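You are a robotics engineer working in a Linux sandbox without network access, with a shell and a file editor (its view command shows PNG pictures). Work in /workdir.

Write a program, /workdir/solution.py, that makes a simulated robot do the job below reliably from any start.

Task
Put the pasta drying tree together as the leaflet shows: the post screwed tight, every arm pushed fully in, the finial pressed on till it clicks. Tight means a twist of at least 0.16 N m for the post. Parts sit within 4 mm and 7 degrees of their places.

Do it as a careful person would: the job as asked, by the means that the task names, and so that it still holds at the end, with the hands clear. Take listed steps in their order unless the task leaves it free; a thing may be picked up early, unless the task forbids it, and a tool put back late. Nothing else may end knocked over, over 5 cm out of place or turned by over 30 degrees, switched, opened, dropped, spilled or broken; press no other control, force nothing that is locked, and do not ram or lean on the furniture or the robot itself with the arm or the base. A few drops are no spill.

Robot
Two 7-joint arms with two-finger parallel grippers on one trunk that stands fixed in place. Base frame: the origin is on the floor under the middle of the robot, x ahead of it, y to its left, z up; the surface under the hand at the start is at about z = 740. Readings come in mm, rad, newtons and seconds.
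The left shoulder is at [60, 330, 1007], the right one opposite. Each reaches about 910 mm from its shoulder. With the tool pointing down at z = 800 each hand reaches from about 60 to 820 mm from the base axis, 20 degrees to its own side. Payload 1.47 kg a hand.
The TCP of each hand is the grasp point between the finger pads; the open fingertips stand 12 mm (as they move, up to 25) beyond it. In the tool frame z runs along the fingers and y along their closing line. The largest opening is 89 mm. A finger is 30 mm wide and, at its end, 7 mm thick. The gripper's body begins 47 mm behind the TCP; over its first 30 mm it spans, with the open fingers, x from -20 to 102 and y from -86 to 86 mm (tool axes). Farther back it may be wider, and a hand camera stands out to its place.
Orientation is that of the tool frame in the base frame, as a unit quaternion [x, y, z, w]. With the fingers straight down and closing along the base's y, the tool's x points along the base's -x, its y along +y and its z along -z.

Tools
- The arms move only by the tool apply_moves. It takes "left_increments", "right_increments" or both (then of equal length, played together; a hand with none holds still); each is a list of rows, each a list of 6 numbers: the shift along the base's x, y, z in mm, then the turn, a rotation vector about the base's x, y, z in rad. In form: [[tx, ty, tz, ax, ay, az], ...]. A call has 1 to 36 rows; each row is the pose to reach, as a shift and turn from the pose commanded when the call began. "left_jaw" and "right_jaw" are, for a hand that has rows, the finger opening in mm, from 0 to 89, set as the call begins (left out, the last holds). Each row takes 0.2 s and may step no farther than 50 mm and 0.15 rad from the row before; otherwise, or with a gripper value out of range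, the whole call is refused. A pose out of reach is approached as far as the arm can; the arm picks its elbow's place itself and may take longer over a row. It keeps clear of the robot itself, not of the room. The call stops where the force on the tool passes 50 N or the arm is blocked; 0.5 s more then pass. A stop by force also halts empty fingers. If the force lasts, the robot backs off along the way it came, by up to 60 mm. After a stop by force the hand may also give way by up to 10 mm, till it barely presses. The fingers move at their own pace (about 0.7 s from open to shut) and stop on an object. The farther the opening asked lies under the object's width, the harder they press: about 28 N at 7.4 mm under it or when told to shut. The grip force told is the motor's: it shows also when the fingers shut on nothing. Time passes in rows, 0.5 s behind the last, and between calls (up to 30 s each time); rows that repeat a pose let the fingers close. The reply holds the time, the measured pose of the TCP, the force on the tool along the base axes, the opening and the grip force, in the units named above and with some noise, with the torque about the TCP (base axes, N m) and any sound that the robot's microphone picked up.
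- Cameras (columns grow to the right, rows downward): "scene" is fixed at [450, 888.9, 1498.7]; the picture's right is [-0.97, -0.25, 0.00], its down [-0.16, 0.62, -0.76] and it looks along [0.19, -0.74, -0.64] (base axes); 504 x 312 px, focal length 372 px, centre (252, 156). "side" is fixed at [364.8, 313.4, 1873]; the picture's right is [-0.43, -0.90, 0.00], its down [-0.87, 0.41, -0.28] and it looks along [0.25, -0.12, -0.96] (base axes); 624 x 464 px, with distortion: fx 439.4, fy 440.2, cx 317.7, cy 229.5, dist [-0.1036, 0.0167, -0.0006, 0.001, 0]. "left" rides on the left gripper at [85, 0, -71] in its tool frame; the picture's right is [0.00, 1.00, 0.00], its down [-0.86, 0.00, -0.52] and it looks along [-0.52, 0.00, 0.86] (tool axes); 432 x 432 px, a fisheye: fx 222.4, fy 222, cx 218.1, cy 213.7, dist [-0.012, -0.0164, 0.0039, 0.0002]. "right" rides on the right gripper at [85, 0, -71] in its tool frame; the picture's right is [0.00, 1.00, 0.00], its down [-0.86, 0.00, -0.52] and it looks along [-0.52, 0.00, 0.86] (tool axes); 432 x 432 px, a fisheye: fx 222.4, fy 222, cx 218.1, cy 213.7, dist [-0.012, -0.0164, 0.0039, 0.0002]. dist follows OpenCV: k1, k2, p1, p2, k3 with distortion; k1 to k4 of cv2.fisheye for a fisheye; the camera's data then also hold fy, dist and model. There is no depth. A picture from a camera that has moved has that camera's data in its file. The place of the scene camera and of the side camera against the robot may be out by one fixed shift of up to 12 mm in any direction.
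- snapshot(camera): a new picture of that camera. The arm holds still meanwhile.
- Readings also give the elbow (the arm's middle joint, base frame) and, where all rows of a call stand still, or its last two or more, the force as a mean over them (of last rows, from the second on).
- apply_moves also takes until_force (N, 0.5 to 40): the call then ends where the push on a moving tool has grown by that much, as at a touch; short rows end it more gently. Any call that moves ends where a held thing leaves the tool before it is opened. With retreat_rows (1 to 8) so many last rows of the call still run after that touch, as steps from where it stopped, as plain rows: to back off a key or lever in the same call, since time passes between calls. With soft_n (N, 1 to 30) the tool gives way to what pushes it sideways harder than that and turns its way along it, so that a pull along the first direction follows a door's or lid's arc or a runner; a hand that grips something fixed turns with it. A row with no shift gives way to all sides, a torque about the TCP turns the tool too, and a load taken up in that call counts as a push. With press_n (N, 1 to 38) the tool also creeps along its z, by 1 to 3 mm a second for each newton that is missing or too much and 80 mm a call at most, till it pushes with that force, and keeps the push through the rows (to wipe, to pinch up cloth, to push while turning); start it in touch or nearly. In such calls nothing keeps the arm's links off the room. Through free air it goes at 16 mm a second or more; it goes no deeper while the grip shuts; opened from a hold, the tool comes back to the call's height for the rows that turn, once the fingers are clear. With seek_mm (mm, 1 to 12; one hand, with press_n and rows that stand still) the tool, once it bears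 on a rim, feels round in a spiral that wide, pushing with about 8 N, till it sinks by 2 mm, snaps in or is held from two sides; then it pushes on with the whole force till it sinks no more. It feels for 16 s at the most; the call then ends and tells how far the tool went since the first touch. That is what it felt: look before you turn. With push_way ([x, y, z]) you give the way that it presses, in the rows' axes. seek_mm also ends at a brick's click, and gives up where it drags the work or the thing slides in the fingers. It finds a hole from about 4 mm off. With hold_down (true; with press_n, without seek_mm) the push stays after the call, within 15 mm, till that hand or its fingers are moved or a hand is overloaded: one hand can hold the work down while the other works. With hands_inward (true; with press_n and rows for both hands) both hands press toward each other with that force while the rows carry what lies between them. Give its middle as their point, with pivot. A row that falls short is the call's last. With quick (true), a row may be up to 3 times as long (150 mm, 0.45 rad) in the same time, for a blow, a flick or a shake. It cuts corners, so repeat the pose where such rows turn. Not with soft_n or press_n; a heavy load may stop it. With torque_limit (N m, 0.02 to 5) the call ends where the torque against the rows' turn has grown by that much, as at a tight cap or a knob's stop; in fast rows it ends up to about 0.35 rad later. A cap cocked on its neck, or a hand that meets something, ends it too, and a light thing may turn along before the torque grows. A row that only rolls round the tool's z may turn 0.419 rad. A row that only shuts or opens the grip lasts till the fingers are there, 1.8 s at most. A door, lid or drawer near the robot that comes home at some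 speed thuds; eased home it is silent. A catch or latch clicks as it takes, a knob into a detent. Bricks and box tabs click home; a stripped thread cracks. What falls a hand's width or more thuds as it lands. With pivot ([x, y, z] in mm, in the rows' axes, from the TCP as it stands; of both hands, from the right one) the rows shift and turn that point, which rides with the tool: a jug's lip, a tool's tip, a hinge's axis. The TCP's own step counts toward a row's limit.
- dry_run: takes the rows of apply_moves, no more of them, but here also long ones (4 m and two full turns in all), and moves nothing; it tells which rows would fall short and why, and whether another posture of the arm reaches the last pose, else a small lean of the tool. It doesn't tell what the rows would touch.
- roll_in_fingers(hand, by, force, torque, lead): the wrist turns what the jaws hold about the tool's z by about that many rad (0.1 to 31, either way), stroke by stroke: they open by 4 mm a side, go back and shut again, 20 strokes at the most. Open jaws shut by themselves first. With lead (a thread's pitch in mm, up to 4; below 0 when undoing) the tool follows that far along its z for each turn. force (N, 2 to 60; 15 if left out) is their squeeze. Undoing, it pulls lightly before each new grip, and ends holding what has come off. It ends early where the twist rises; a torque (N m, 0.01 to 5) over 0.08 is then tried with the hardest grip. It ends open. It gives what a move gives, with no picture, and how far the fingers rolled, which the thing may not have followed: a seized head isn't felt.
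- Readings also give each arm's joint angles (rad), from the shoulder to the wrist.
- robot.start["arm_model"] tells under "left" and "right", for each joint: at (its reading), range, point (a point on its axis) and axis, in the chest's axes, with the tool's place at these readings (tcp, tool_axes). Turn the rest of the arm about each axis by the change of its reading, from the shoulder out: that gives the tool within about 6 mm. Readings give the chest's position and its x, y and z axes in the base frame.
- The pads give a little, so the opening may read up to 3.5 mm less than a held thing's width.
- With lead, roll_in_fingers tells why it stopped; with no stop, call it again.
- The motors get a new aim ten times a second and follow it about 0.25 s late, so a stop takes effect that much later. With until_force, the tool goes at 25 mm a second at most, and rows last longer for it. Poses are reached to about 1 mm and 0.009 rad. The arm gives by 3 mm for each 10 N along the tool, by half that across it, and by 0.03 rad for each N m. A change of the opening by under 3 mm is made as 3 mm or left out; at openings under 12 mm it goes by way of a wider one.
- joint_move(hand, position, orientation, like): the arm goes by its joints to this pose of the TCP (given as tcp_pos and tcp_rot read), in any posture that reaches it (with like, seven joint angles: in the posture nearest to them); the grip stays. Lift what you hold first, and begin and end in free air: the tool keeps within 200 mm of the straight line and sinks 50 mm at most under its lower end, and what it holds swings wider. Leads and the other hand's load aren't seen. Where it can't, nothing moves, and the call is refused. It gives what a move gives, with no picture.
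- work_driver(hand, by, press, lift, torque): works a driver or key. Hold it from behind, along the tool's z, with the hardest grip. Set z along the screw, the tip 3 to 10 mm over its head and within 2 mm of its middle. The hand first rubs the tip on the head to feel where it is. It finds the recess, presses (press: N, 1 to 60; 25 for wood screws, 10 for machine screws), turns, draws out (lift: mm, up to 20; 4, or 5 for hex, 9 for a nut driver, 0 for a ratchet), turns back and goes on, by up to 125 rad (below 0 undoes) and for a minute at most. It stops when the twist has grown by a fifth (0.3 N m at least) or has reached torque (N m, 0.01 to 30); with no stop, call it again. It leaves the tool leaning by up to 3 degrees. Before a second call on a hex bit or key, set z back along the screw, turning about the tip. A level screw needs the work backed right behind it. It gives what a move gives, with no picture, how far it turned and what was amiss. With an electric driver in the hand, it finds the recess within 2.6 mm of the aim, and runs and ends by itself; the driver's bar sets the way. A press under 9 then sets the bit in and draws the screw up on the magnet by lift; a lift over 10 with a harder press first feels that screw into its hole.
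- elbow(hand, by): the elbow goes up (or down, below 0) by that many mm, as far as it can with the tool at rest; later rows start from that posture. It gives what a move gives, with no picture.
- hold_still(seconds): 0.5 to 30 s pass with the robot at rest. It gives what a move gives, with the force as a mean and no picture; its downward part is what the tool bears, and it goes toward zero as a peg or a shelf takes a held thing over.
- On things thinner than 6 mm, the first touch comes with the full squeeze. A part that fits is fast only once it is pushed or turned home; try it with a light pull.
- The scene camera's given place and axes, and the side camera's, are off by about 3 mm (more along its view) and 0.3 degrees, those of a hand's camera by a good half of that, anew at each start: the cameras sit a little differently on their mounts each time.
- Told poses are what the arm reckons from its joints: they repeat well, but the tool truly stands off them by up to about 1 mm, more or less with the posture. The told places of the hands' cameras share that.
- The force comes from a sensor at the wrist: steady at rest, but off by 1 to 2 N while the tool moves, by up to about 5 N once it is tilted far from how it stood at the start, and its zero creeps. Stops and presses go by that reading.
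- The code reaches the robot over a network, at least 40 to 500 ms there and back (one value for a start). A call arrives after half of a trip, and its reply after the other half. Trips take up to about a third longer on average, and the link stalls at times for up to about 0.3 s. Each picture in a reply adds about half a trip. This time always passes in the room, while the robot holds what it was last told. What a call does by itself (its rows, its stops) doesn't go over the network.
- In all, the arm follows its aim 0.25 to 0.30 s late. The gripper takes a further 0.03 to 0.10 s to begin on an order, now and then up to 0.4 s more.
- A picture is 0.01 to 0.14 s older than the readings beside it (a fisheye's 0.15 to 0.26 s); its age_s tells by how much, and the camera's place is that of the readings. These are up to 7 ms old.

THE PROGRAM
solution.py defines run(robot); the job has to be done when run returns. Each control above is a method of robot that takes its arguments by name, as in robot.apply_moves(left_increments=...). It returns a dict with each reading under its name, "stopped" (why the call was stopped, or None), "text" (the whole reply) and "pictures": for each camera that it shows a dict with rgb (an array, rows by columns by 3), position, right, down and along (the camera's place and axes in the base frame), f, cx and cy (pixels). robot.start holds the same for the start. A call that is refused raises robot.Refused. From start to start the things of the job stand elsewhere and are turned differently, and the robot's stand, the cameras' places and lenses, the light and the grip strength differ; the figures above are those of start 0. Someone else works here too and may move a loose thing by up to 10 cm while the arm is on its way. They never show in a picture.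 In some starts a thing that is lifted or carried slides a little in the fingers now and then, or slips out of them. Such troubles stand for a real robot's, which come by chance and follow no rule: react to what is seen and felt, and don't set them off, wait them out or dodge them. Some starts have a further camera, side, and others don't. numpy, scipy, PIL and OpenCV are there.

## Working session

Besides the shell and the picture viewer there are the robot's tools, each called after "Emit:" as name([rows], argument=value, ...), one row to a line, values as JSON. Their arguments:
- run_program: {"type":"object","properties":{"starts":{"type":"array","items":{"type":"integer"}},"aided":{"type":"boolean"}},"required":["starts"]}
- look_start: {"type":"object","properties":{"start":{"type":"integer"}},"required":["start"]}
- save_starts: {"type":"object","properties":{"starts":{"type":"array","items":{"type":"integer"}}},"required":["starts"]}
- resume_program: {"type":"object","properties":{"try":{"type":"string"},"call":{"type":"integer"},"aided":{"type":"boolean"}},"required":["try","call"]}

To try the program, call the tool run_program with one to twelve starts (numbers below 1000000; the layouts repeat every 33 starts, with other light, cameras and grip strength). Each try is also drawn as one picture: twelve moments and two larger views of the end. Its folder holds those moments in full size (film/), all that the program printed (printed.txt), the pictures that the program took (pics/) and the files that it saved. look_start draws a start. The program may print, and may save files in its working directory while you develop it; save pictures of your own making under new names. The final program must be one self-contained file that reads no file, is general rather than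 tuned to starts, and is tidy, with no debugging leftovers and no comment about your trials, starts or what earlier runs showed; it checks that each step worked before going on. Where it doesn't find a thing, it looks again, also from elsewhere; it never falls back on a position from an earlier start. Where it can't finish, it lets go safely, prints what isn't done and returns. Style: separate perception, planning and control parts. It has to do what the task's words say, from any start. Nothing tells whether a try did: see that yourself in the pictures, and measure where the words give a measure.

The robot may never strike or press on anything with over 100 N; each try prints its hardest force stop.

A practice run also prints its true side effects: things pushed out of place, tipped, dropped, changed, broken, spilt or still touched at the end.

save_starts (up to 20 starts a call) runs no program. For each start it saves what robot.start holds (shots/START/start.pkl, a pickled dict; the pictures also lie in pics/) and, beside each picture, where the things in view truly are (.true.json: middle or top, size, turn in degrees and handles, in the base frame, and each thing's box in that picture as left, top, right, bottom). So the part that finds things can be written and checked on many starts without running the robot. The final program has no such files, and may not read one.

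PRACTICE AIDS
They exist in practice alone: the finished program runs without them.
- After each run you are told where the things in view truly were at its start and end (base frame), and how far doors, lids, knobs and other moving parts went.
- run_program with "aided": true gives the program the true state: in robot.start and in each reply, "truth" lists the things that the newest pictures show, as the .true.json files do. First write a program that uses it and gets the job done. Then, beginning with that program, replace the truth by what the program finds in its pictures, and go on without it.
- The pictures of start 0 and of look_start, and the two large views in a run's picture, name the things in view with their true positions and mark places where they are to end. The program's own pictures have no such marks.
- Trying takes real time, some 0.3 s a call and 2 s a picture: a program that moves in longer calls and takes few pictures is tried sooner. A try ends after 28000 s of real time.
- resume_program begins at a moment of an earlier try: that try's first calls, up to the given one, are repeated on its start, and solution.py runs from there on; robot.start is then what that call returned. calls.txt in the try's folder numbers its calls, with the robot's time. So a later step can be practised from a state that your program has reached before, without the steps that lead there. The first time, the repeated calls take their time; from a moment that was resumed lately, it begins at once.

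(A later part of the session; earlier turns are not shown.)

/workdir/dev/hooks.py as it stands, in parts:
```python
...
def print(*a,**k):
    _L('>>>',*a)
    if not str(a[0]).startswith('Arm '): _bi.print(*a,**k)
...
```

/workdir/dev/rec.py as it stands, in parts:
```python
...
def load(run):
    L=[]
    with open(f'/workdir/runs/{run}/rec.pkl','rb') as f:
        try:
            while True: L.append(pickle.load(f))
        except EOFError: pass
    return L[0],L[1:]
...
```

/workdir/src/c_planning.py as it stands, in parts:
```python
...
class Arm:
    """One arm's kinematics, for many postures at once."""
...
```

```bash
cd /workdir && cat runs/020_start11/log.txt | cut -c1-220 | head -75; grep -n "REFUSED" runs/0*/log.txt | grep -v 020_start11 | cut -c1-250 | head
```

```text
[0 0] == take_stock
[1 4]   L J [ 354.2  290.9 1145.7] F [0.2 0.1 0.2] Tz 0.0 w 88.8   Jerr 0.01
[2 8]   R J [ 353.6 -290.2 1145.1] F [ 0.4  0.1 -1. ] Tz -0.01 w 88.8   Jerr 0.01
[3 8]   snap left
[3 8]     mount [-0.3 -1.2 -0.3] 0.57
[4 8]   snap right
[4 8]     mount [-2.8 -0.1  5. ] 0.91
[4 8]     edges [ 486. 1200.    0.]
[4 8]     leaflet (array([952., 342., 740.]), np.float64(-0.06981317007977318))
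[4 8]     find base 753 | 1.80 [701.3  -4.6] ERR [-1.7 -0.6  0. ]
[4 8]     find head 826 | 1.66 [543.2 -32.9] ERR [1.2 1.1 0. ]
[4 8]     find post 761 | 1.80 [807.6 183.9] ERR [-0.4 -0.1  0. ]
[4 8]     find arm 760 | 1.94 [ 660.6 -329.7] ERR [-1.4  0.3  0. ] | 1.94 [ 703.5 -338.1] ERR [-1.5  1.9  0. ] | 1.94 [657.1 343.3] ERR [-0.9 -2.7  0. ] | 1.93 [699.8 334.9] ERR [-1.2 -2.1  0. ] | 1.92 [614.3 352.4] ERR 
[4 8]     find finial 758 | 1.50 [681.8 145.1] ERR [0.8 0.1 0. ]
[4 8] == stand_post
[4 8] site [701.3  -4.6 740. ] -> [580.   0. 740.] ['head'] True
[4 8] == shift
[4 8] GRASP left head [543.2 -32.9 826. ] tilt 0 drop 14 sense 0 cost 1.1
[5 13]   L J [543.2 -32.9 973.5] F [-0.1  0.  -0.1] Tz 0.0 w 88.8   Jerr 0.03
[6 14]   L 1 [543.2 -33.  973.3] F [ 0.2 -0.1 -0.2] Tz 0.0 w 66.0  
[7 15]   L 2 [543.4 -32.3 951.6] F [ 0.1  0.  -0.1] Tz -0.01 w 66.0  
[8 15]   snap left
[8 15]     fit head share 0.81 moved [ 1.  -0.7  0. ] turn 0.0 at [544.2 -33.6 740. ] ERR [2.2 0.4 0. ]
[8 15]     find head 826 | 1.50 [544.2 -33.6] ERR [2.2 0.4 0. ]
[9 16]   L 2 [543.9 -33.5 951.6] F [ 0.1  0.  -0.1] Tz 0.0 w 66.0  
[10 20]   L 16 [544.1 -33.3 893.2] F [0.1 0.2 0.1] Tz 0.0 w 66.0 until_=4  
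[11 22]   L 1 [544.1 -33.3 893.4] F [-0.1  0.   0.1] Tz 0.0 w 42.0  
[12 23]   L 2 [544.6 -33.2 911.5] F [ 0.1 -0.2 -1.2] Tz 0.0 w 42.0  
[13 24]   L 4 [542.9 -32.8 973.6] F [ 0.1  0.  -1.4] Tz 0.0 w 42.0  
[14 26]   L J [579.8 200.  968.2] F [ 0.2  0.1 -1.2] Tz 0.0 w 42.0   Jerr 0.01
[15 27]   L 4 [579.6 200.1 921. ] F [ 0.1  0.1 -1.2] Tz 0.0 w 42.0  
[16 31]   L 18 [579.9 200.1 893. ] F [ 0.2 -0.2  0.4] Tz -0.01 w 42.0 until_=3 STOP stopped in row 15 (left hand): the force on the tool changed by as muc 
[17 32]   L 1 [579.9 200.1 893. ] F [ 0.   0.1 -0.1] Tz 0.0 w 60.0  
[18 33]   L 3 [579.1 199.4 931.4] F [ 0.1 -0.1 -0.3] Tz 0.0 w 60.0  
[19 34]   L 3 [579.4 199.4 956.8] F [ 0.2  0.  -0.1] Tz 0.0 w 60.0  
[19 34] site [701.3  -4.6 740. ] -> [580.   0. 740.] [] True
[19 34] GRASP left base [701.3  -4.6 753. ] tilt 12 drop 7.5 sense 0 cost 0.9
[20 36]   L J [ 620.6   37.8 1011.7] F [-0.3 -0.2 -0.3] Tz 0.01 w 60.0   Jerr 0.01
[21 37]   L J [683.8   5.7 952.3] F [ 0.4 -0.3  0.3] Tz 0.01 w 60.0   Jerr 0.0
[22 38]   L 1 [683.5   5.6 951.8] F [ 0.3 -0.2 -0.1] Tz 0.01 w 30.0  
[23 38]   snap left
[23 38]     fit base share 1.00 moved [2.5 1.9 0. ] turn 0.0 at [703.8  -2.7 740. ] ERR [0.8 1.3 0. ]
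[24 40]   L 6 [695.7   2.4 846. ] F [0.2 0.2 0. ] Tz -0.01 w 30.0  
[25 40]   snap left
[25 40]     fit base share 1.00 moved [-0.1 -0.4  0. ] turn 0.0 at [703.8  -3.1 740. ] ERR [0.8 0.9 0. ]
[26 42]   L 2 [695.8   1.3 846.4] F [ 0.2  0.1 -0.3] Tz 0.0 w 30.0  
[27 45]   L 15 [700.1  -0.7 795.7] F [ 0.2 -0.1 -0.2] Tz 0.0 w 30.0 until_=4  
[28 46]   L 1 [699.8  -1.3 796.1] F [-0.4 -1.2 -0.2] Tz -0.01 w 7.6  
[29 50]   L 14 [576.5   2.4 796.2] F [ 0.3  0.  -0.3] Tz 0.0 w 7.2  
[30 52]   L 1 [576.4   2.5 795.9] F [ 0.   0.1 -0.2] Tz -0.01 w 26.0  
[31 55]   L 9 [560.    9.4 952.2] F [ 0.2  0.1 -0.2] Tz -0.01 w 26.0  
[32 55]   snap left
[32 55]     fit base share 1.00 moved [ 2.9 -1.5  0. ] turn 0.0 at [583.4  -0.9 740. ] ERR [1.4 0.1 0. ]
[32 55] site [583.4  -0.9 740. ] -> [583.4  -0.9 740. ] [] True
[32 55] GRASP left post [807.6 183.9 761. ] tilt -22 drop 15 sense 1 cost 3.1
[33 59]   L J [779.3 180.9 953. ] F [-0.1 -0.1  0.1] Tz 0.02 w 26.0   Jerr 0.01
[34 60]   L 1 [779.3 181.3 953. ] F [ 0.3  0.  -0.2] Tz 0.01 w 62.0  
[35 60]   snap left
[35 60]     fit post share 1.00 moved [2.1 0.2 0. ] turn 0.0 at [876.4 190.5 761. ] ERR [1.7 0.2 0. ]
[35 60]     fit post share 0.83 moved [2.1 0.2 0. ] turn 0.0 at [766.9 180.1 761. ] ERR [25.6  2.4  0. ]
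[35 60]     fit post share 0.40 moved [8.2 0.8 0. ] turn 0.1 at [749.1 178.4 761. ] ERR [7.8 0.7 0. ]
[36 63]   L 7 [806.9 184.1 823.9] F [0.1 0.1 0. ] Tz 0.01 w 62.0  
[37 63]   snap left
[37 63]     fit post share 0.97 moved [-1.1  0.1  0. ] turn 0.1 at [875.3 190.5 761. ] ERR [0.6 0.1 0. ]
[37 63]     fit post share 0.87 moved [-0.9 -0.1  0. ] turn 0.1 at [766. 180. 761.] ERR [24.7  2.4  0. ]
[37 63]     fit post share 0.32 moved [6.  0.5 0. ] turn 0.1 at [749.  178.3 761. ] ERR [7.6 0.8 0. ]
[38 64]   L 2 [805.9 183.7 823.9] F [ 0.   0.1 -0.2] Tz 0.01 w 62.0  
[39 68]   L 15 [814.9 185.1 774.3] F [0.2 0.1 0.1] Tz 0.01 w 62.0 until_=4  
[40 69]   L 1 [815.1 184.9 774.4] F [0.5 0.1 1.5] Tz 0.02 w 36.0  
[41 70]   L 2 [815.3 184.9 792.6] F [ 0.2  0.1 -0.8] Tz 0.0 w 36.0  
[42 72]   L 9 [779.  181.2 952.8] F [ 0.2  0.1 -1. ] Tz 0.0 w 36.0  
[42 72] REFUSED joint_move it found no way there; nothing moved {'hand': array('left', dtype='<U4'), 'position': array([571.8,   5.8, 985.5]), 'like': array([ 0.5,  0.3,  0.1,  2.4,  0.1, -0.7, -0.1]), 'orientation': arr
[42 72] >>> Setback: the left arm refused: it found no way there; nothing moved.
[42 72] == take_stock
[43 72]   snap left
```

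View /workdir/runs/020_start11/film.png

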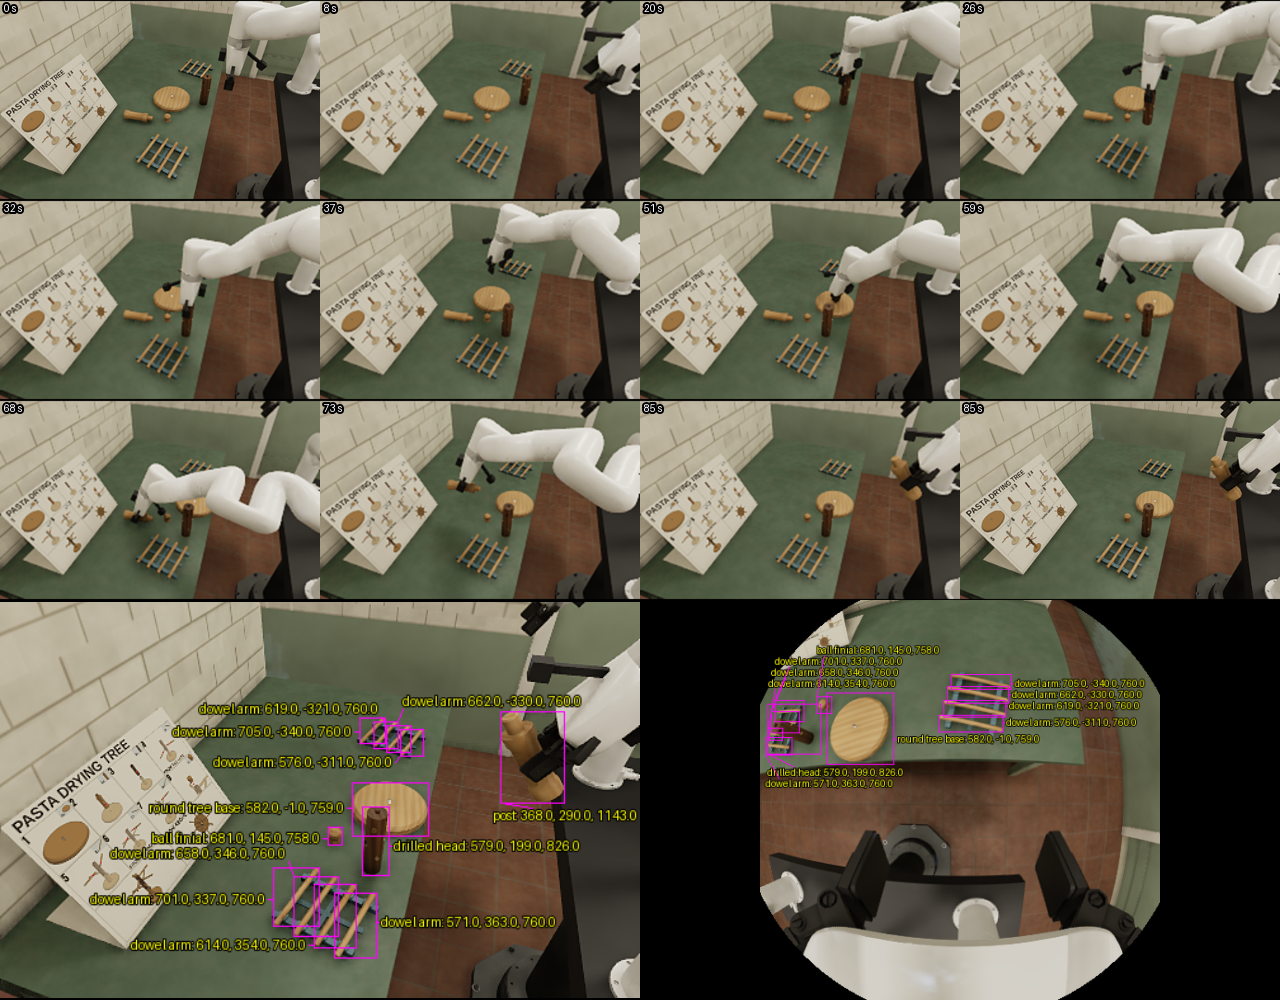

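```bash
cd /workdir/dev && cat rec.py | head -40; cat > t_ref.py <<'E'
from common import *
from rec import *
import pickle
np.set_printoptions(precision=2,suppress=True,linewidth=200)
old=[]
with open('/workdir/runs/020_start11/rec.pkl','rb') as f:
    try:
        while True: old.append(pickle.load(f))
    except EOFError: pass
st=old.pop(0)
arm=Arm(st,'left')
for name,k,r,n in old:
    if n in(42,46,60,61) and name!='snapshot':
        if isinstance(r,str): print(n,'REF',np.array(k['position']),np.array(k['like']))
        else: print(n,name,np.array(r['left_tcp_pos']),np.array(r['left_joint angles']),r['left_elbow'], r['text'][:300])
print(np.array(st['arm_model']['left']['range']))
E
python3 t_ref.py; sed -n 40,50p ../runs/020_start11/calls.txt | cut -c1-300
```

```text
from common import *
def load(run):
    L=[]
    with open(f'/workdir/runs/{run}/rec.pkl','rb') as f:
        try:
            while True: L.append(pickle.load(f))
        except EOFError: pass
    return L[0],L[1:]
def states(run):
    s,L=load(run); st=dict(s)
    for name,k,r,n in L:
        if isinstance(r,dict): st={**st,**r}; yield name,k,st,n
42 apply_moves [779.  181.2 952.8] [-0.05  0.74  0.45  1.21 -0.53  0.93 -2.56] [293.0, 319.0, 1192.1] clock: 72.4
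left_tcp_pos: [779.0, 181.2, 952.8]
left_tcp_rot: [-0.046, 0.981, 0.01, 0.191]
left_contact_force: [0.2, 0.1, -1.0]
left_ft_torque: [-0.03, 0.02, 0.0]
left_gripper_width: 36.0
left_finger_force: 27.7
left_joint angles: [-0.049, 0.738, 0.447, 1.208, -0.531, 0.93, -2.557]
left_elbow: [293.
42 REF [571.78   5.82 985.51] [ 0.54  0.25  0.07  2.41  0.14 -0.71 -0.09]
46 REF [ 770.52  168.3  1004.  ] [ 0.04  0.73  0.28  1.01 -0.1   1.11 -0.5 ]
60 REF [571.78   5.82 985.51] [ 0.54  0.25  0.07  2.41  0.14 -0.71 -0.09]
60 REF [ 770.52  168.3  1004.  ] [ 0.04  0.73  0.28  1.01 -0.1   1.11 -0.5 ]
60 REF [ 770.52  168.3  1004.  ] [ 0.04  0.73  0.28  1.01 -0.1   1.11 -0.5 ]
61 joint_move [ 353.2  289.9 1145.3] [ 0.19 -1.04  0.01  2.49 -0.1   1.16  0.21] [-162.1, 371.9, 1201.0] clock: 85.4
left_tcp_pos: [353.2, 289.9, 1145.3]
left_tcp_rot: [0.964, 0.0, 0.267, 0.0]
left_contact_force: [0.3, -0.3, -0.3]
left_ft_torque: [0.01, 0.11, 0.03]
left_gripper_width: 36.0
left_finger_force: 27.9
left_joint angles: [0.19, -1.038, 0.012, 2.491, -0.101, 1.159, 0.215]
left_elbow: [-162.1,
[[-3.05  3.05]
 [-2.02  2.06]
 [-3.05  3.05]
 [-0.05  3.16]
 [-3.05  3.05]
 [-1.66  3.11]
 [-3.05  3.05]]
40 69.0 s apply_moves
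41 70.0 s apply_moves
42 72.4 s apply_moves
43 72.7 s snapshot
44 72.9 s snapshot
45 73.5 s snapshot
46 73.7 s snapshot
47 74.3 s snapshot
48 74.5 s snapshot
49 75.1 s snapshot
50 75.3 s snapshot
```

```bash
cd /workdir && cut -c1-200 runs/020_start29/log.txt | sed -n 24,90p
```

```text
[9 16]     fit base share 0.98 moved [-0.1 -0.3  0. ] turn 0.0 at [627.6  61.1 740. ] ERR [ 1.6 -0.9  0. ]
[10 17]   L 2 [627.3  61.6 843.1] F [ 0.1 -0.1 -0.1] Tz 0.0 w 30.0  
[11 21]   L 15 [627.6  61.2 793.1] F [ 0.3 -0.1  0. ] Tz 0.0 w 30.0 until_=4  
[12 22]   L 1 [627.7  61.6 793. ] F [0.4 1.2 0. ] Tz -0.01 w 7.4  
[13 26]   L 13 [529.4  19.7 793.5] F [ 0.  -0.2 -0.2] Tz 0.0 w 7.4  
[14 28]   L 1 [529.8  19.8 793.2] F [ 0.3  0.  -0.1] Tz -0.01 w 26.1  
[15 31]   L 9 [526.3  21.8 950.4] F [ 0.1 -0.1 -0.3] Tz -0.01 w 26.1  
[16 31]   snap left
[16 31]     fit base share 1.00 moved [ 2.  -0.5  0. ] turn 0.0 at [531.3  18.7 740. ] ERR [ 1.3 -1.3  0. ]
[16 31] site [531.3  18.7 740. ] -> [531.3  18.7 740. ] [] True
[16 31] == shift
[16 31] GRASP left post [853.3 -30.6 761. ] tilt 45 drop 15 sense 1 cost 3.4
[17 38]   L J [779.9  25.1 952.8] F [ 0.2 -0.3 -0.1] Tz -0.06 w 26.1   Jerr 0.0
[18 40]   L 1 [779.8  25.1 952.8] F [ 0.2 -0.3 -0.1] Tz -0.06 w 86.2  
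[19 40]   snap left
[19 40]     fit post share 1.00 moved [ 3.6 -1.4  0. ] turn 0.3 at [815.7  20.8 761. ] ERR [ 0.7 -1.2  0. ]
[19 40]     fit post share 0.74 moved [ 3.2 -1.8  0. ] turn 0.3 at [883.  -66.3 761. ] ERR [-14.   17.8   0. ]
[19 40]     fit post share 0.45 moved [-2.1  5.2  0. ] turn 0.1 at [892.4 -78.2 761. ] ERR [-4.7  5.8  0. ]
[20 42]   L 8 [827.4  -6.9 823.7] F [ 0.  -0.1 -0.3] Tz -0.05 w 86.2  
[21 42]   snap left
[21 42]     fit post share 1.00 moved [-0.  -0.3  0. ] turn 0.1 at [815.7  20.6 761. ] ERR [ 0.8 -1.4  0. ]
[21 42]     fit post share 0.79 moved [ 0.1 -0.1  0. ] turn 0.1 at [883.1 -66.3 761. ] ERR [-14.   17.6   0. ]
[21 42]     fit post share 0.39 moved [-4.3  5.9  0. ] turn 0.2 at [893.3 -79.4 761. ] ERR [-3.8  4.5  0. ]
[22 44]   L 2 [827.1  -7.3 823.7] F [ 0.2 -0.5 -0.3] Tz -0.04 w 86.2  
[23 48]   L 16 [843.6 -20.  774.6] F [ 0.1 -0.4 -0.2] Tz -0.04 w 86.2 until_=4  
[24 50]   L 1 [843.9 -20.1 774.5] F [-0.6 -0.1  1.9] Tz -0.04 w 35.9  
[25 50]   L 2 [844.  -19.4 791.8] F [ 0.2 -0.4 -0.4] Tz -0.04 w 35.9  
[26 52]   L 9 [799.4  11.  903.5] F [ 0.  -0.2 -0.3] Tz -0.07 w 0.0 STOP stopped in row 6 (left hand): the held thing left the tool; the comman 
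[26 52] >>> Setback: the post slipped out of the fingers.
[26 52] == take_stock
[27 54]   L 1 [799.2  11.  903.9] F [ 0.1 -0.5 -0.1] Tz -0.03 w 53.8  
[28 57]   L J [ 353.6  289.6 1145.8] F [ 0.5 -0.3  0. ] Tz -0.02 w 53.8   Jerr 0.01
[29 57]   snap left
[30 57]   snap right
[30 57]     find post 761 | 1.62 [931.1 133.8] ERR [-3.9 -0.2  0. ]
[30 57]     find post 807
[30 57] == inspect
[30 57] == stand_post
[30 57] site [531.3  18.7 740. ] -> [531.3  18.7 740. ] [] True
[30 57] == shift
[30 57] >>> Setback: the post is out of reach.
[30 57] == take_stock
[31 57]   snap left
[32 57]   snap right
[32 57] == stand_post
[32 57] site [531.3  18.7 740. ] -> [531.3  18.7 740. ] [] True
[32 57] == shift
[32 57] >>> Setback: the post is out of reach.
[32 57] == take_stock
[33 57]   snap left
[34 57]   snap right
[34 57] == stand_post
[34 57] site [531.3  18.7 740. ] -> [531.3  18.7 740. ] [] True
[34 57] == shift
[34 57] >>> Setback: the post is out of reach.
[34 57] == take_stock
[35 57]   snap left
[36 57]   snap right
[36 57] == stand_post
[36 57] site [531.3  18.7 740. ] -> [531.3  18.7 740. ] [] True
[36 57] == shift
[36 57] >>> Setback: the post is out of reach.
[36 57] == take_stock
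[37 57]   snap left
[38 57]   snap right
[38 57] == stand_post
[38 57] site [531.3  18.7 740. ] -> [531.3  18.7 740. ] [] True
```

```bash
cd /workdir && for s in 0 15 16; do echo "--- $s"; grep -B8 -A3 "held up" runs/020_start$s/log.txt | cut -c1-190; done
```

```text
--- 0
[430 750]   R 2 [ 544.4    3.9 1118.2] F [-0.5 -0.1 -0.6] Tz 0.0 w 61.9  
[431 751]   R 1 [ 544.4    3.9 1118.2] F [-0.5 -0.1 -0.6] Tz 0.0 w 0.0  
[432 755]   R 21 [ 544.3    3.7 1099.4] F [-0.7 -0.3  0.1] Tz 0.0 w 0.0 until_=3 STOP stopped in row 17 (right hand): the force on the tool changed by as mu 
[432 755]     proud 1.1413601350382123
[433 757]   R 5 [ 544.     3.8 1099. ] F [-2.4 -1.4 17.6] Tz -0.01 w 0.0 press_=18  
[434 759]   R 5 [ 544.1    3.3 1098.5] F [-2.9 -1.6 24.3] Tz 0.0 w 0.0 press_=25  HEARD snap
[434 759] >>> The finial has clicked.
[435 760]   R 2 [ 544.6    3.5 1098.5] F [-0.6  0.1  1.7] Tz 0.01 w 0.0  
[435 760] >>> Setback: the right hand was held up (out of reach).
[435 760] == take_stock
[436 762]   R J [ 354.1 -290.5 1145.4] F [-1.2  0.3 -0.8] Tz -0.02 w 0.0   Jerr 0.01
[437 762]   snap left
--- 15
[499 856]   R 4 [ 537.8   -2.3 1108.2] F [0.  0.6 0.2] Tz -0.04 w 31.5  
[500 860]   R 26 [ 538.3   -1.8 1080. ] F [0.  0.6 0.8] Tz -0.04 w 31.5 until_=4 STOP stopped in row 20 (right hand): the force on the tool changed by as mu 
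[500 860]     short 2.1 finial
[501 862]   R 5 [ 538.2   -1.7 1079.8] F [-0.9 -0.1  9.6] Tz -0.03 w 31.5 press_=10  
[502 864]   R 5 [ 538.5   -1.4 1079.7] F [-1.5 -0.5 13.7] Tz -0.04 w 31.5 press_=14  
[503 866]   R 5 [ 538.8   -1.3 1079.4] F [-1.9 -0.9 17.9] Tz -0.04 w 31.5 press_=18  
[504 867]   R 1 [ 539.6   -0.8 1078.9] F [-0.1  0.9  0.1] Tz -0.05 w 49.9  
[505 868]   R 3 [ 534.4   -4.1 1088.3] F [0.2 0.8 0.2] Tz -0.04 w 49.9  
[505 868] >>> Setback: the right hand was held up (out of reach).
[505 868] == take_stock
[506 870]   R 3 [ 534.5   -3.9 1119.8] F [-0.1  0.8  0.2] Tz -0.05 w 49.9  
[507 872]   R J [ 353.2 -290.7 1145.3] F [-0.5  0.6  0.6] Tz -0.07 w 49.9   Jerr 0.01
--
[513 878]   L 2 [ 539.6   -1.5 1118.1] F [0.3 0.5 0. ] Tz 0.02 w 62.1  
[514 880]   L 1 [ 539.8   -1.4 1118.2] F [ 0.4  0.3 -0.1] Tz 0.02 w 0.0  
[515 884]   L 21 [ 539.7   -1.3 1099.6] F [0.1 0.4 0.4] Tz 0.02 w 0.0 until_=3 STOP stopped in row 18 (left hand): the force on the tool changed by as muc 
[515 884]     proud 1.3413601350380304
[516 886]   L 5 [ 540.    -1.5 1099.2] F [-1.6  0.9 17.9] Tz 0.02 w 0.0 press_=18  
[517 887]   L 5 [ 540.1   -0.9 1098.5] F [-2.3  2.6 25.1] Tz 0.01 w 0.0 press_=25  HEARD snap
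[517 887] >>> The finial has clicked.
[518 888]   L 2 [ 540.3   -1.1 1098.7] F [ 0.4  0.3 -0.2] Tz 0.0 w 0.0  
[518 888] >>> Setback: the left hand was held up (out of reach).
[518 888] == take_stock
[519 891]   L J [ 354.3  290.5 1145.4] F [0.3 0.5 0. ] Tz 0.0 w 0.0   Jerr 0.01
[520 891]   snap left
--- 16
[426 718]   L 2 [ 470.5  101.9 1118. ] F [-0.3  0.   0.3] Tz -0.01 w 62.4  
[427 719]   L 1 [ 470.5  101.9 1118. ] F [-0.3 -0.1  0.4] Tz -0.01 w 0.0  
[428 723]   L 21 [ 470.7  101.7 1099.9] F [-0.3  0.2  0.7] Tz 0.0 w 0.0 until_=3 STOP stopped in row 15 (left hand): the force on the tool changed by as muc 
[428 723]     proud 1.6413601350382123
[429 725]   L 5 [ 471.2  101.4 1099.6] F [-2.1  0.7 17.3] Tz 0.0 w 0.0 press_=18  
[430 726]   L 5 [ 471.9  101.  1098.9] F [-3.2  1.2 25.2] Tz 0.0 w 0.0 press_=25  HEARD snap
[430 726] >>> The finial has clicked.
[431 728]   L 2 [ 469.5  103.2 1099.9] F [-0.6  0.   0.2] Tz 0.0 w 0.0  
[431 728] >>> Setback: the left hand was held up (out of reach).
[431 728] == take_stock
[432 731]   L J [ 354.2  290.3 1145.4] F [ 0.4 -0.3  0.1] Tz 0.01 w 0.0   Jerr 0.01
[433 731]   snap left
```

```bash
cd /workdir && for s in 0 15 3; do echo "--- $s"; grep -B5 -A22 "slipped" runs/020_start$s/log.txt | grep -v "snap\|fit post" | cut -c1-170; done
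```

```text
--- 0
[244 453]   R 2 [ 651.4 -320.6  827.2] F [-0.4  0.  -0.6] Tz -0.04 w 27.9  
[245 457]   R 16 [ 647.4 -300.3  777.4] F [-0.9 -0.4 -1. ] Tz -0.1 w 27.9 until_=4  
[246 458]   R 1 [ 647.4 -300.3  777.6] F [-0.9 -0.3 -0.9] Tz -0.09 w 11.6  
[247 459]   R 2 [ 647.9 -300.   795.5] F [-0.3 -0.5 -1.4] Tz -0.05 w 11.6  
[248 460]   R 4 [ 656.2 -325.9  843.5] F [-0.8 -0.1 -1.1] Tz -0.08 w 0.0 STOP stopped in row 4 (right hand): the held thing left the tool; the comma 
[248 460] >>> Setback: the arm slipped out of the fingers.
[248 460] == take_stock
[249 462]   R 1 [ 656.2 -325.8  843.3] F [-0.7 -0.1 -1. ] Tz -0.08 w 30.0  
[250 465]   R J [ 353.8 -290.4 1144.9] F [-1.1  0.1 -0.6] Tz -0.01 w 30.0   Jerr 0.01
[252 465]     find arm 760 | 1.90 [ 648.  -303.5] ERR [1.  1.5 2. ]
[252 465]     find arm 746 | 1.88 [ 656.  -305.8] ERR [  9.   -0.8 -12. ]
[252 465]     find arm 772 | 1.76 [ 641.3 -302.2] ERR [-5.7  2.8 14. ]
[252 465]     armpattern 42 was 41 [0.3 0.3 0.3 0.3]
[252 465] == inspect
[253 469]   R J [ 560.1 -323.   825. ] F [-1.   0.2 -0.3] Tz -0.02 w 30.0   Jerr 0.06
[255 471]   R J [ 663.1 -284.2  825. ] F [-1.5  0.4 -0.4] Tz -0.02 w 30.0   Jerr 0.01
[256 471]     fit arm share 0.92 moved [-3.2 -2.5  0. ] turn 1.7 at [ 674.1 -380.5  760. ] ERR [-0.  -0.2  2. ]
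[256 471]     fit arm share 1.00 moved [-7.4 -1.3 23.8] turn 9.3 at [ 670.8 -380.4  769.8] ERR [ 0.7  0.2 -0.6]
[256 471]     fit arm share 0.99 moved [-5.4 -0.6 16.8] turn 9.3 at [ 670.8 -380.4  769.8] ERR [ 0.7  0.2 -0.6]
[256 471]     fit arm share 0.99 moved [-3.3  0.   9.8] turn 9.3 at [ 670.8 -380.4  769.8] ERR [ 0.7  0.2 -0.6]
[256 471]     fit arm share 0.99 moved [-1.2  0.7  2.8] turn 9.3 at [ 670.8 -380.4  769.8] ERR [ 0.7  0.2 -0.5]
[256 471]     fit arm share 0.99 moved [ 0.9  1.3 -4.2] turn 9.2 at [ 670.8 -380.4  769.8] ERR [ 0.7  0.2 -0.5]
[256 471]     fit arm share 1.00 moved [  2.9   2.1 -11.2] turn 9.3 at [ 670.8 -380.4  769.8] ERR [ 0.7  0.2 -0.5]
[256 471]     triangulated arm [ 647.7 -304.8  757.4] [-28.8  94.5 -15.5] ERR [ 0.7  0.2 -0.6]
--- 15
[23 43]   L 2 [663.1 184.7 820.4] F [-0.3 -0.1 -0.2] Tz 0.0 w 62.1  
[24 47]   L 15 [662.6 184.4 770.1] F [0.  0.1 0.2] Tz 0.01 w 62.1 until_=4  
[25 49]   L 1 [662.7 184.5 770.3] F [-0.2 -0.1  0.2] Tz 0.0 w 35.6  
[26 50]   L 2 [663.4 184.5 788.2] F [ 0.1  0.4 -1.1] Tz 0.0 w 35.6  
[27 52]   L 9 [662.6 184.2 884.2] F [-0.3 -0.1 -0.3] Tz 0.01 w 0.0 STOP stopped in row 5 (left hand): the held thing left the tool; the comman 
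[27 52] >>> Setback: the post slipped out of the fingers.
[27 52] == take_stock
[28 53]   L 1 [663. 184. 884.] F [0.  0.1 0.2] Tz 0.0 w 54.1  
[29 56]   L J [ 353.5  290.2 1145. ] F [-0.1 -0.1  0.2] Tz 0.04 w 54.1   Jerr 0.01
[31 56]     find post 761 | 1.80 [677.4 238.6] ERR [-0.6 -1.4  0. ]
[31 56]     find post 807 | 1.03 [645.1 243.5] ERR [-32.9   3.5  46. ]
[31 56] == inspect
[32 61]   L J [679.1 329.1 824.2] F [-0.3 -0.1 -0.2] Tz 0.01 w 54.1   Jerr 0.02
[34 65]   L J [656.7 241.3 862.8] F [ 0.1  0.1 -0.1] Tz 0.0 w 54.1   Jerr 0.01
[35 68]   L J [665.6 148.4 825.3] F [-0.2  0.1  0.1] Tz 0.02 w 54.1   Jerr 0.03
--
[58 113]   L 2 [584.4 202.7 823.2] F [-0.4  0.2  0.1] Tz 0.02 w 61.6  
[59 117]   L 16 [605.  197.1 773.5] F [-0.2  0.1  0. ] Tz 0.01 w 61.6 until_=4  
[60 118]   L 1 [605.  197.3 773.7] F [ 0.   0.2 -0.2] Tz -0.02 w 35.2  
[61 119]   L 2 [604.6 197.6 791.6] F [-0.2  0.1 -1.2] Tz 0.0 w 35.2  
[62 121]   L 9 [558.1 209.8 895.3] F [-0.1 -0.1 -0.3] Tz 0.05 w 0.0 STOP stopped in row 5 (left hand): the held thing left the tool; the comman 
[62 121] >>> Setback: the post slipped out of the fingers.
[62 121] == take_stock
[63 122]   L 1 [558.1 209.9 895.4] F [-0.2  0.4  0. ] Tz -0.02 w 54.1  
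[64 124]   L J [ 353.2  290.8 1145.9] F [-0.1 -0.1  0.1] Tz 0.03 w 54.1   Jerr 0.01
[66 124]     find post 761 | 1.85 [608.4 209.1] ERR [-0.6 -1.9  0. ]
[66 124]     find post 807 | 1.18 [609.4 210.9] ERR [ 0.4 -0.1 46. ]
[66 124] == inspect
[67 129]   L J [596.1 118.3 825. ] F [-0.3 -0.1  0.1] Tz 0.01 w 54.1   Jerr 0.01
[69 133]   L J [607.  209.5 873.9] F [-0.3 -0.2  0.1] Tz -0.01 w 54.1   Jerr 0.03
[70 136]   L J [638.8 294.1 825.5] F [-0.3  0.  -0.1] Tz 0.0 w 54.1   Jerr 0.04
--
[258 472]   R 16 [ 751.4 -338.9  777.1] F [0.8 0.5 0.2] Tz 0.05 w 29.7 until_=4  
[259 473]   R 1 [ 751.4 -338.9  777.2] F [0.9 0.5 0.2] Tz 0.06 w 11.5  
[260 474]   R 2 [ 751.7 -339.5  795.7] F [0.6 0.3 0.2] Tz 0.03 w 11.5  
[261 476]   R 4 [ 744.3 -369.2  843.4] F [0.6 0.5 0. ] Tz 0.02 w 11.3  
[262 477]   R J [ 744.4 -369.5  843.3] F [ 0.6  0.4 -0.1] Tz 0.03 w 0.0 STOP stopped (right hand): the held thing left the tool; the commanded pose  Jerr 0.67
[262 477] >>> Setback: the arm slipped out of the fingers.
[262 477] == take_stock
[263 478]   L 1 [ 540.9    1.8 1046.4] F [ 0.   0.1 -0.1] Tz 0.0 w 60.0  
[264 479]   L 3 [ 540.2    2.6 1089.7] F [0.3 0.  0.1] Tz 0.0 w 60.0  
[265 480]   R 1 [ 744.4 -369.4  843.4] F [ 0.5  0.5 -0.1] Tz 0.02 w 29.9  
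[266 484]   L J [ 353.6  290.9 1144.8] F [0.2 0.3 0. ] Tz 0.01 w 60.0   Jerr 0.01
[267 487]   R J [ 353.7 -290.5 1145.5] F [-0.5 -0.2  0.5] Tz -0.01 w 29.9   Jerr 0.01
[269 487]     find arm 760 | 1.82 [ 727.2 -361.1] ERR [0.2 4.9 0. ]
[269 487]     find arm 746 | 1.94 [ 736.5 -365.4] ERR [  9.5   0.6 -14. ]
[269 487]     find arm 772 | 1.68 [ 719.2 -358.5] ERR [-7.8  7.5 12. ]
[269 487]     armpattern 4 was 4 [0.3 0.2 0.4]
[269 487] == inspect
[270 491]   R J [ 645.7 -357.8  825.4] F [-0.4 -0.2  0.9] Tz -0.01 w 29.9   Jerr 0.03
[272 492]   R J [ 755.3 -373.6  825.9] F [-0.5 -0.1  0.7] Tz -0.02 w 29.9   Jerr 0.03
[273 492]     fit arm share 0.96 moved [1.  1.5 0. ] turn 4.6 at [ 725.4 -443.   746. ] ERR [  4.    2.8 -14. ]
[273 492]     fit arm share 0.99 moved [ 0.  -1.8 -0.9] turn 10.1 at [ 725.4 -444.8  745.1] ERR [ 0.5 -0.  -1.3]
[273 492]     fit arm share 0.99 moved [ 1.8 -2.  -7.9] turn 10.1 at [ 725.4 -444.8  745.1] ERR [ 0.5 -0.  -1.3]
[273 492]     fit arm share 0.99 moved [  3.6  -2.2 -14.9] turn 10.1 at [ 725.4 -444.8  745.1] ERR [ 0.5 -0.  -1.2]
[273 492]     fit arm share 0.99 moved [  5.4  -2.4 -21.8] turn 10.1 at [ 725.3 -444.8  745.2] ERR [ 0.5 -0.  -1.2]
--- 3
[25 49]   L 2 [751.2  49.6 793.1] F [-0.4 -0.5 -1. ] Tz 0.01 w 35.6  
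[26 51]   L 9 [704.6  36.6 953.4] F [-0.4 -0.1 -0.9] Tz 0.0 w 35.6  
[27 55]   L J [697.6 204.2 991.4] F [-0.1 -0.3 -1.4] Tz 0.0 w 35.6   Jerr 0.03
[28 58]   L J [665.9 317.4 937.9] F [-0.1  0.1 -0.8] Tz 0.02 w 35.6   Jerr 0.06
[29 59]   L 8 [666.5 318.  884.3] F [0.  0.1 0. ] Tz 0.01 w 0.0 STOP stopped in row 4 (left hand): the held thing left the tool; the comman HEARD thud
[29 59] >>> Setback: the post slipped out of the fingers.
[29 59] == take_stock
[30 61]   L 1 [666.5 317.9 884. ] F [-0.1  0.   0.1] Tz 0.01 w 53.9  
[31 62]   L 4 [665.2 317.6 939. ] F [ 0.1 -0.1  0.2] Tz 0.0 w 53.9  
[32 66]   L J [ 353.7  290.2 1145.4] F [-0.1 -0.3 -0.1] Tz 0.02 w 53.9   Jerr 0.01
[34 66]     find post 761 | 1.83 [672.  334.1] ERR [ 1.  -1.9  0. ]
[34 66]     find post 807
[34 66] == inspect
[35 70]   L J [687.9 317.7 825. ] F [-0.4 -0.3 -0.1] Tz 0.03 w 53.9   Jerr 0.03
[37 72]   L J [663.4 327.7 895.6] F [ 0.  -0.2 -1. ] Tz 0.01 w 53.9   Jerr 0.01
[38 74]   L J [583.4 351.  825.2] F [-0.1  0.   0.1] Tz 0.0 w 53.9   Jerr 0.02
--
[304 586]   R 7 [ 505.3   61.4 1045.4] F [ 0.5 -0.5  0.1] Tz -0.01 w 60.1  
[305 587]   R 1 [ 505.3   61.7 1045.4] F [ 0.1 -0.3  0.2] Tz -0.01 w 42.0  
[306 591]   R 13 [ 505.3   62.3 1045.6] F [-0.8  0.   2.9] Tz 0.03 w 42.0  
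[307 592]   R 1 [ 505.1   62.3 1045.6] F [-0.9 -0.2  5.4] Tz -0.01 w 42.0  
[308 594]   L 7 [457.4 251.7 976.9] F [ 0.2 -0.1  0. ] Tz 0.0 w 0.0 STOP stopped in row 5 (left hand): the held thing left the tool; the comman HEARD thud
[308 594] >>> Setback: the arm slipped out of the fingers.
[308 594] == take_stock
[309 596]   L 1 [457.4 251.8 976.9] F [0.  0.  0.4] Tz 0.01 w 29.9  
[310 598]   L 7 [429.2 363.9 977.3] F [-0.2  0.  -0.2] Tz 0.03 w 29.9  
[311 599]   R 1 [ 505.    62.5 1045.6] F [ 0.  -0.5  0.2] Tz -0.01 w 60.1  
[312 600]   R 3 [ 505.6   60.2 1088.4] F [ 0.4 -0.6  0.1] Tz -0.01 w 60.1  
[313 604]   L J [ 353.7  290.1 1145. ] F [ 0.1  0.2 -0.4] Tz -0.01 w 29.9   Jerr 0.01
[314 607]   R J [ 353.6 -290.2 1145.1] F [-0.3 -0.8 -0.1] Tz 0.06 w 60.1   Jerr 0.01
[316 607]     find arm 760 | 1.74 [439.3 239.6] ERR [ 2.3 -6.4  6. ]
[316 607]     find arm 746 | 1.92 [439.2 244.4] ERR [ 2.2 -1.6 -8. ]
[316 607]     find arm 772 | 1.53 [441.  229.3] ERR [  4.  -16.7  18. ]
[316 607]     armpattern 60 was 59 [0.2 0.3 0.3]
[316 607] == inspect
[317 613]   L J [404.1 262.4 825.1] F [-0.2 -0.1 -0.1] Tz 0.03 w 29.9   Jerr 0.07
[319 615]   L J [510.7 289.6 825.2] F [0.3 0.3 0. ] Tz 0.02 w 29.9   Jerr 0.02
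[320 615]     fit arm share 0.96 moved [-3.2  1.5  0. ] turn 1.2 at [455.7 168.3 746. ] ERR [ 0.6  0.3 -8. ]
[320 615]     fit arm share 1.00 moved [ 0.5 -0.7 -1.2] turn 6.4 at [456.2 167.6 744.8] ERR [-1.2 -1.5 -0.7]
[320 615]     fit arm share 1.00 moved [ 2.5 -0.2 -8.2] turn 6.4 at [456.2 167.6 744.8] ERR [-1.2 -1.5 -0.7]
[320 615]     fit arm share 1.00 moved [  4.5   0.4 -15.2] turn 6.4 at [456.2 167.6 744.8] ERR [-1.2 -1.5 -0.6]
```

```bash
cd /workdir && for s in 15 16 3 7 19; do echo "--- $s"; grep -B4 "next hole is not" runs/020_start$s/log.txt | cut -c1-170; done; echo; for s in 0 7 19; do grep -h "    hole" runs/020_start$s/log.txt | awk '{printf "%s(%s,%s,%s) ", $4,$6,$8,$10}'; echo; done
```

```text
--- 15
[356 630]   snap left
[356 630]     fit head share 0.89 moved [-1.1  0.1  0. ] turn 0.0 at [539.3  -0.7 876. ] ERR [-0.7  1.3 -1. ]
[356 630]     fit arm share 0.61 moved [-0.9  1.9 -0.1] turn 0.3 at [541.6  33.7 992.3] ERR [-0.   0.5  0. ]
[356 630]     hole 5 turn 2.9 rise 0.9 share 0.00
[356 630] >>> Setback: the next hole is not where it should be.
--
[399 697]   snap left
[399 697]     fit head share 0.95 moved [-1.1  0.1  0. ] turn 0.0 at [539.9  -1.6 876. ] ERR [-1.1  0.4 -1. ]
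[399 697]     fit arm share 0.55 moved [-0.9  2.5 -0.2] turn 0.4 at [ 542.9   33.7 1007.7] ERR [-0.7  0.4  0.7]
[399 697]     hole 6 turn 0.2 rise 0.5 share 0.00
[399 697] >>> Setback: the next hole is not where it should be.
--- 16
[357 613]   snap left
[357 613]     fit head share 0.72 moved [0.4 0.1 0. ] turn 0.0 at [471.7 100.8 876. ] ERR [-0.3  1.8 -1. ]
[357 613]     fit arm share 0.80 moved [-0.1  1.1 -5.6] turn 2.9 at [ 462.8  133.8 1017.6] ERR [-1.5  5.   1.9]
[357 613]     hole 7 turn -0.2 rise 0.3 share 0.00
[357 613] >>> Setback: the next hole is not where it should be.
--- 3
[260 515]   snap left
[260 515]     fit head share 0.93 moved [-0.3 -0.1  0. ] turn 0.0 at [504.3  64.2 876. ] ERR [-1.7  1.2  0. ]
[260 515]     fit arm share 1.00 moved [-0.5  0.1 -1.5] turn 0.8 at [497.6  95.7 942.4] ERR [-0.5  0.8  0.9]
[260 515]     hole 2 turn -1.3 rise 0.4 share 0.00
[260 515] >>> Setback: the next hole is not where it should be.
--- 7
[311 528]   snap left
[311 528]     fit head share 0.89 moved [-0.3 -0.1  0. ] turn 0.0 at [544.   -2.1 876. ] ERR [ 0.   0.9 -1. ]
[311 528]     fit arm share 0.96 moved [-0.4  1.6 -0.2] turn 0.1 at [ 537.3   31.5 1007.3] ERR [ 0.4 -0.9 -0.7]
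[311 528]     hole 6 turn 0.8 rise 1.2 share 0.00
[311 528] >>> Setback: the next hole is not where it should be.
--
[354 592]   snap left
[354 592]     fit head share 0.67 moved [-0.4 -0.1  0. ] turn 0.0 at [544.   -2.2 876. ] ERR [-0.  -0.2 -1. ]
[354 592]     fit arm share 1.00 moved [-0.   1.6 -0.1] turn 0.1 at [ 538.    31.7 1023.9] ERR [ 0.6 -0.6 -0.2]
[354 592]     hole 7 turn 0.7 rise 0.7 share 0.00
[354 592] >>> Setback: the next hole is not where it should be.
--- 19
[255 448]   snap left
[255 448]     fit head share 0.68 moved [ 0.5 -0.1  0. ] turn 0.0 at [539.4 -38.7 876. ] ERR [0.4 0.3 0. ]
[255 448]     fit arm share 0.90 moved [ 0.   2.1 -0.2] turn 0.1 at [542.5  -3.7 975.5] ERR [0.3 1.7 0.6]
[255 448]     hole 4 turn -2.3 rise -0.0 share 0.43
[255 448] >>> Setback: the next hole is not where it should be.

0(1.8,0.4,1.00) 1(0.4,1.5,0.74) 2(-0.1,1.4,0.65) 3(0.2,1.7,1.00) 4(0.5,-1.0,1.00) 5(-0.4,-1.5,1.00) 6(-0.0,-1.4,1.00) 7(-0.5,-1.0,1.00) 
0(-1.3,0.7,1.00) 1(0.2,0.7,1.00) 2(-0.1,0.9,0.91) 3(0.3,0.5,1.00) 4(-0.1,1.1,0.91) 5(0.4,1.6,0.96) 6(0.8,1.2,0.00) 6(-0.1,0.7,1.00) 7(0.7,0.7,0.00) 7(-1.8,0.7,1.00) 
0(0.5,0.2,1.00) 1(-0.3,0.4,1.00) 2(-0.9,0.4,1.00) 3(0.1,0.2,1.00) 4(-2.3,-0.0,0.43) 4(-1.0,-0.4,0.61) 5(0.1,0.6,0.70) 6(-0.3,0.8,0.78) 7(-0.7,1.3,1.00) 
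```

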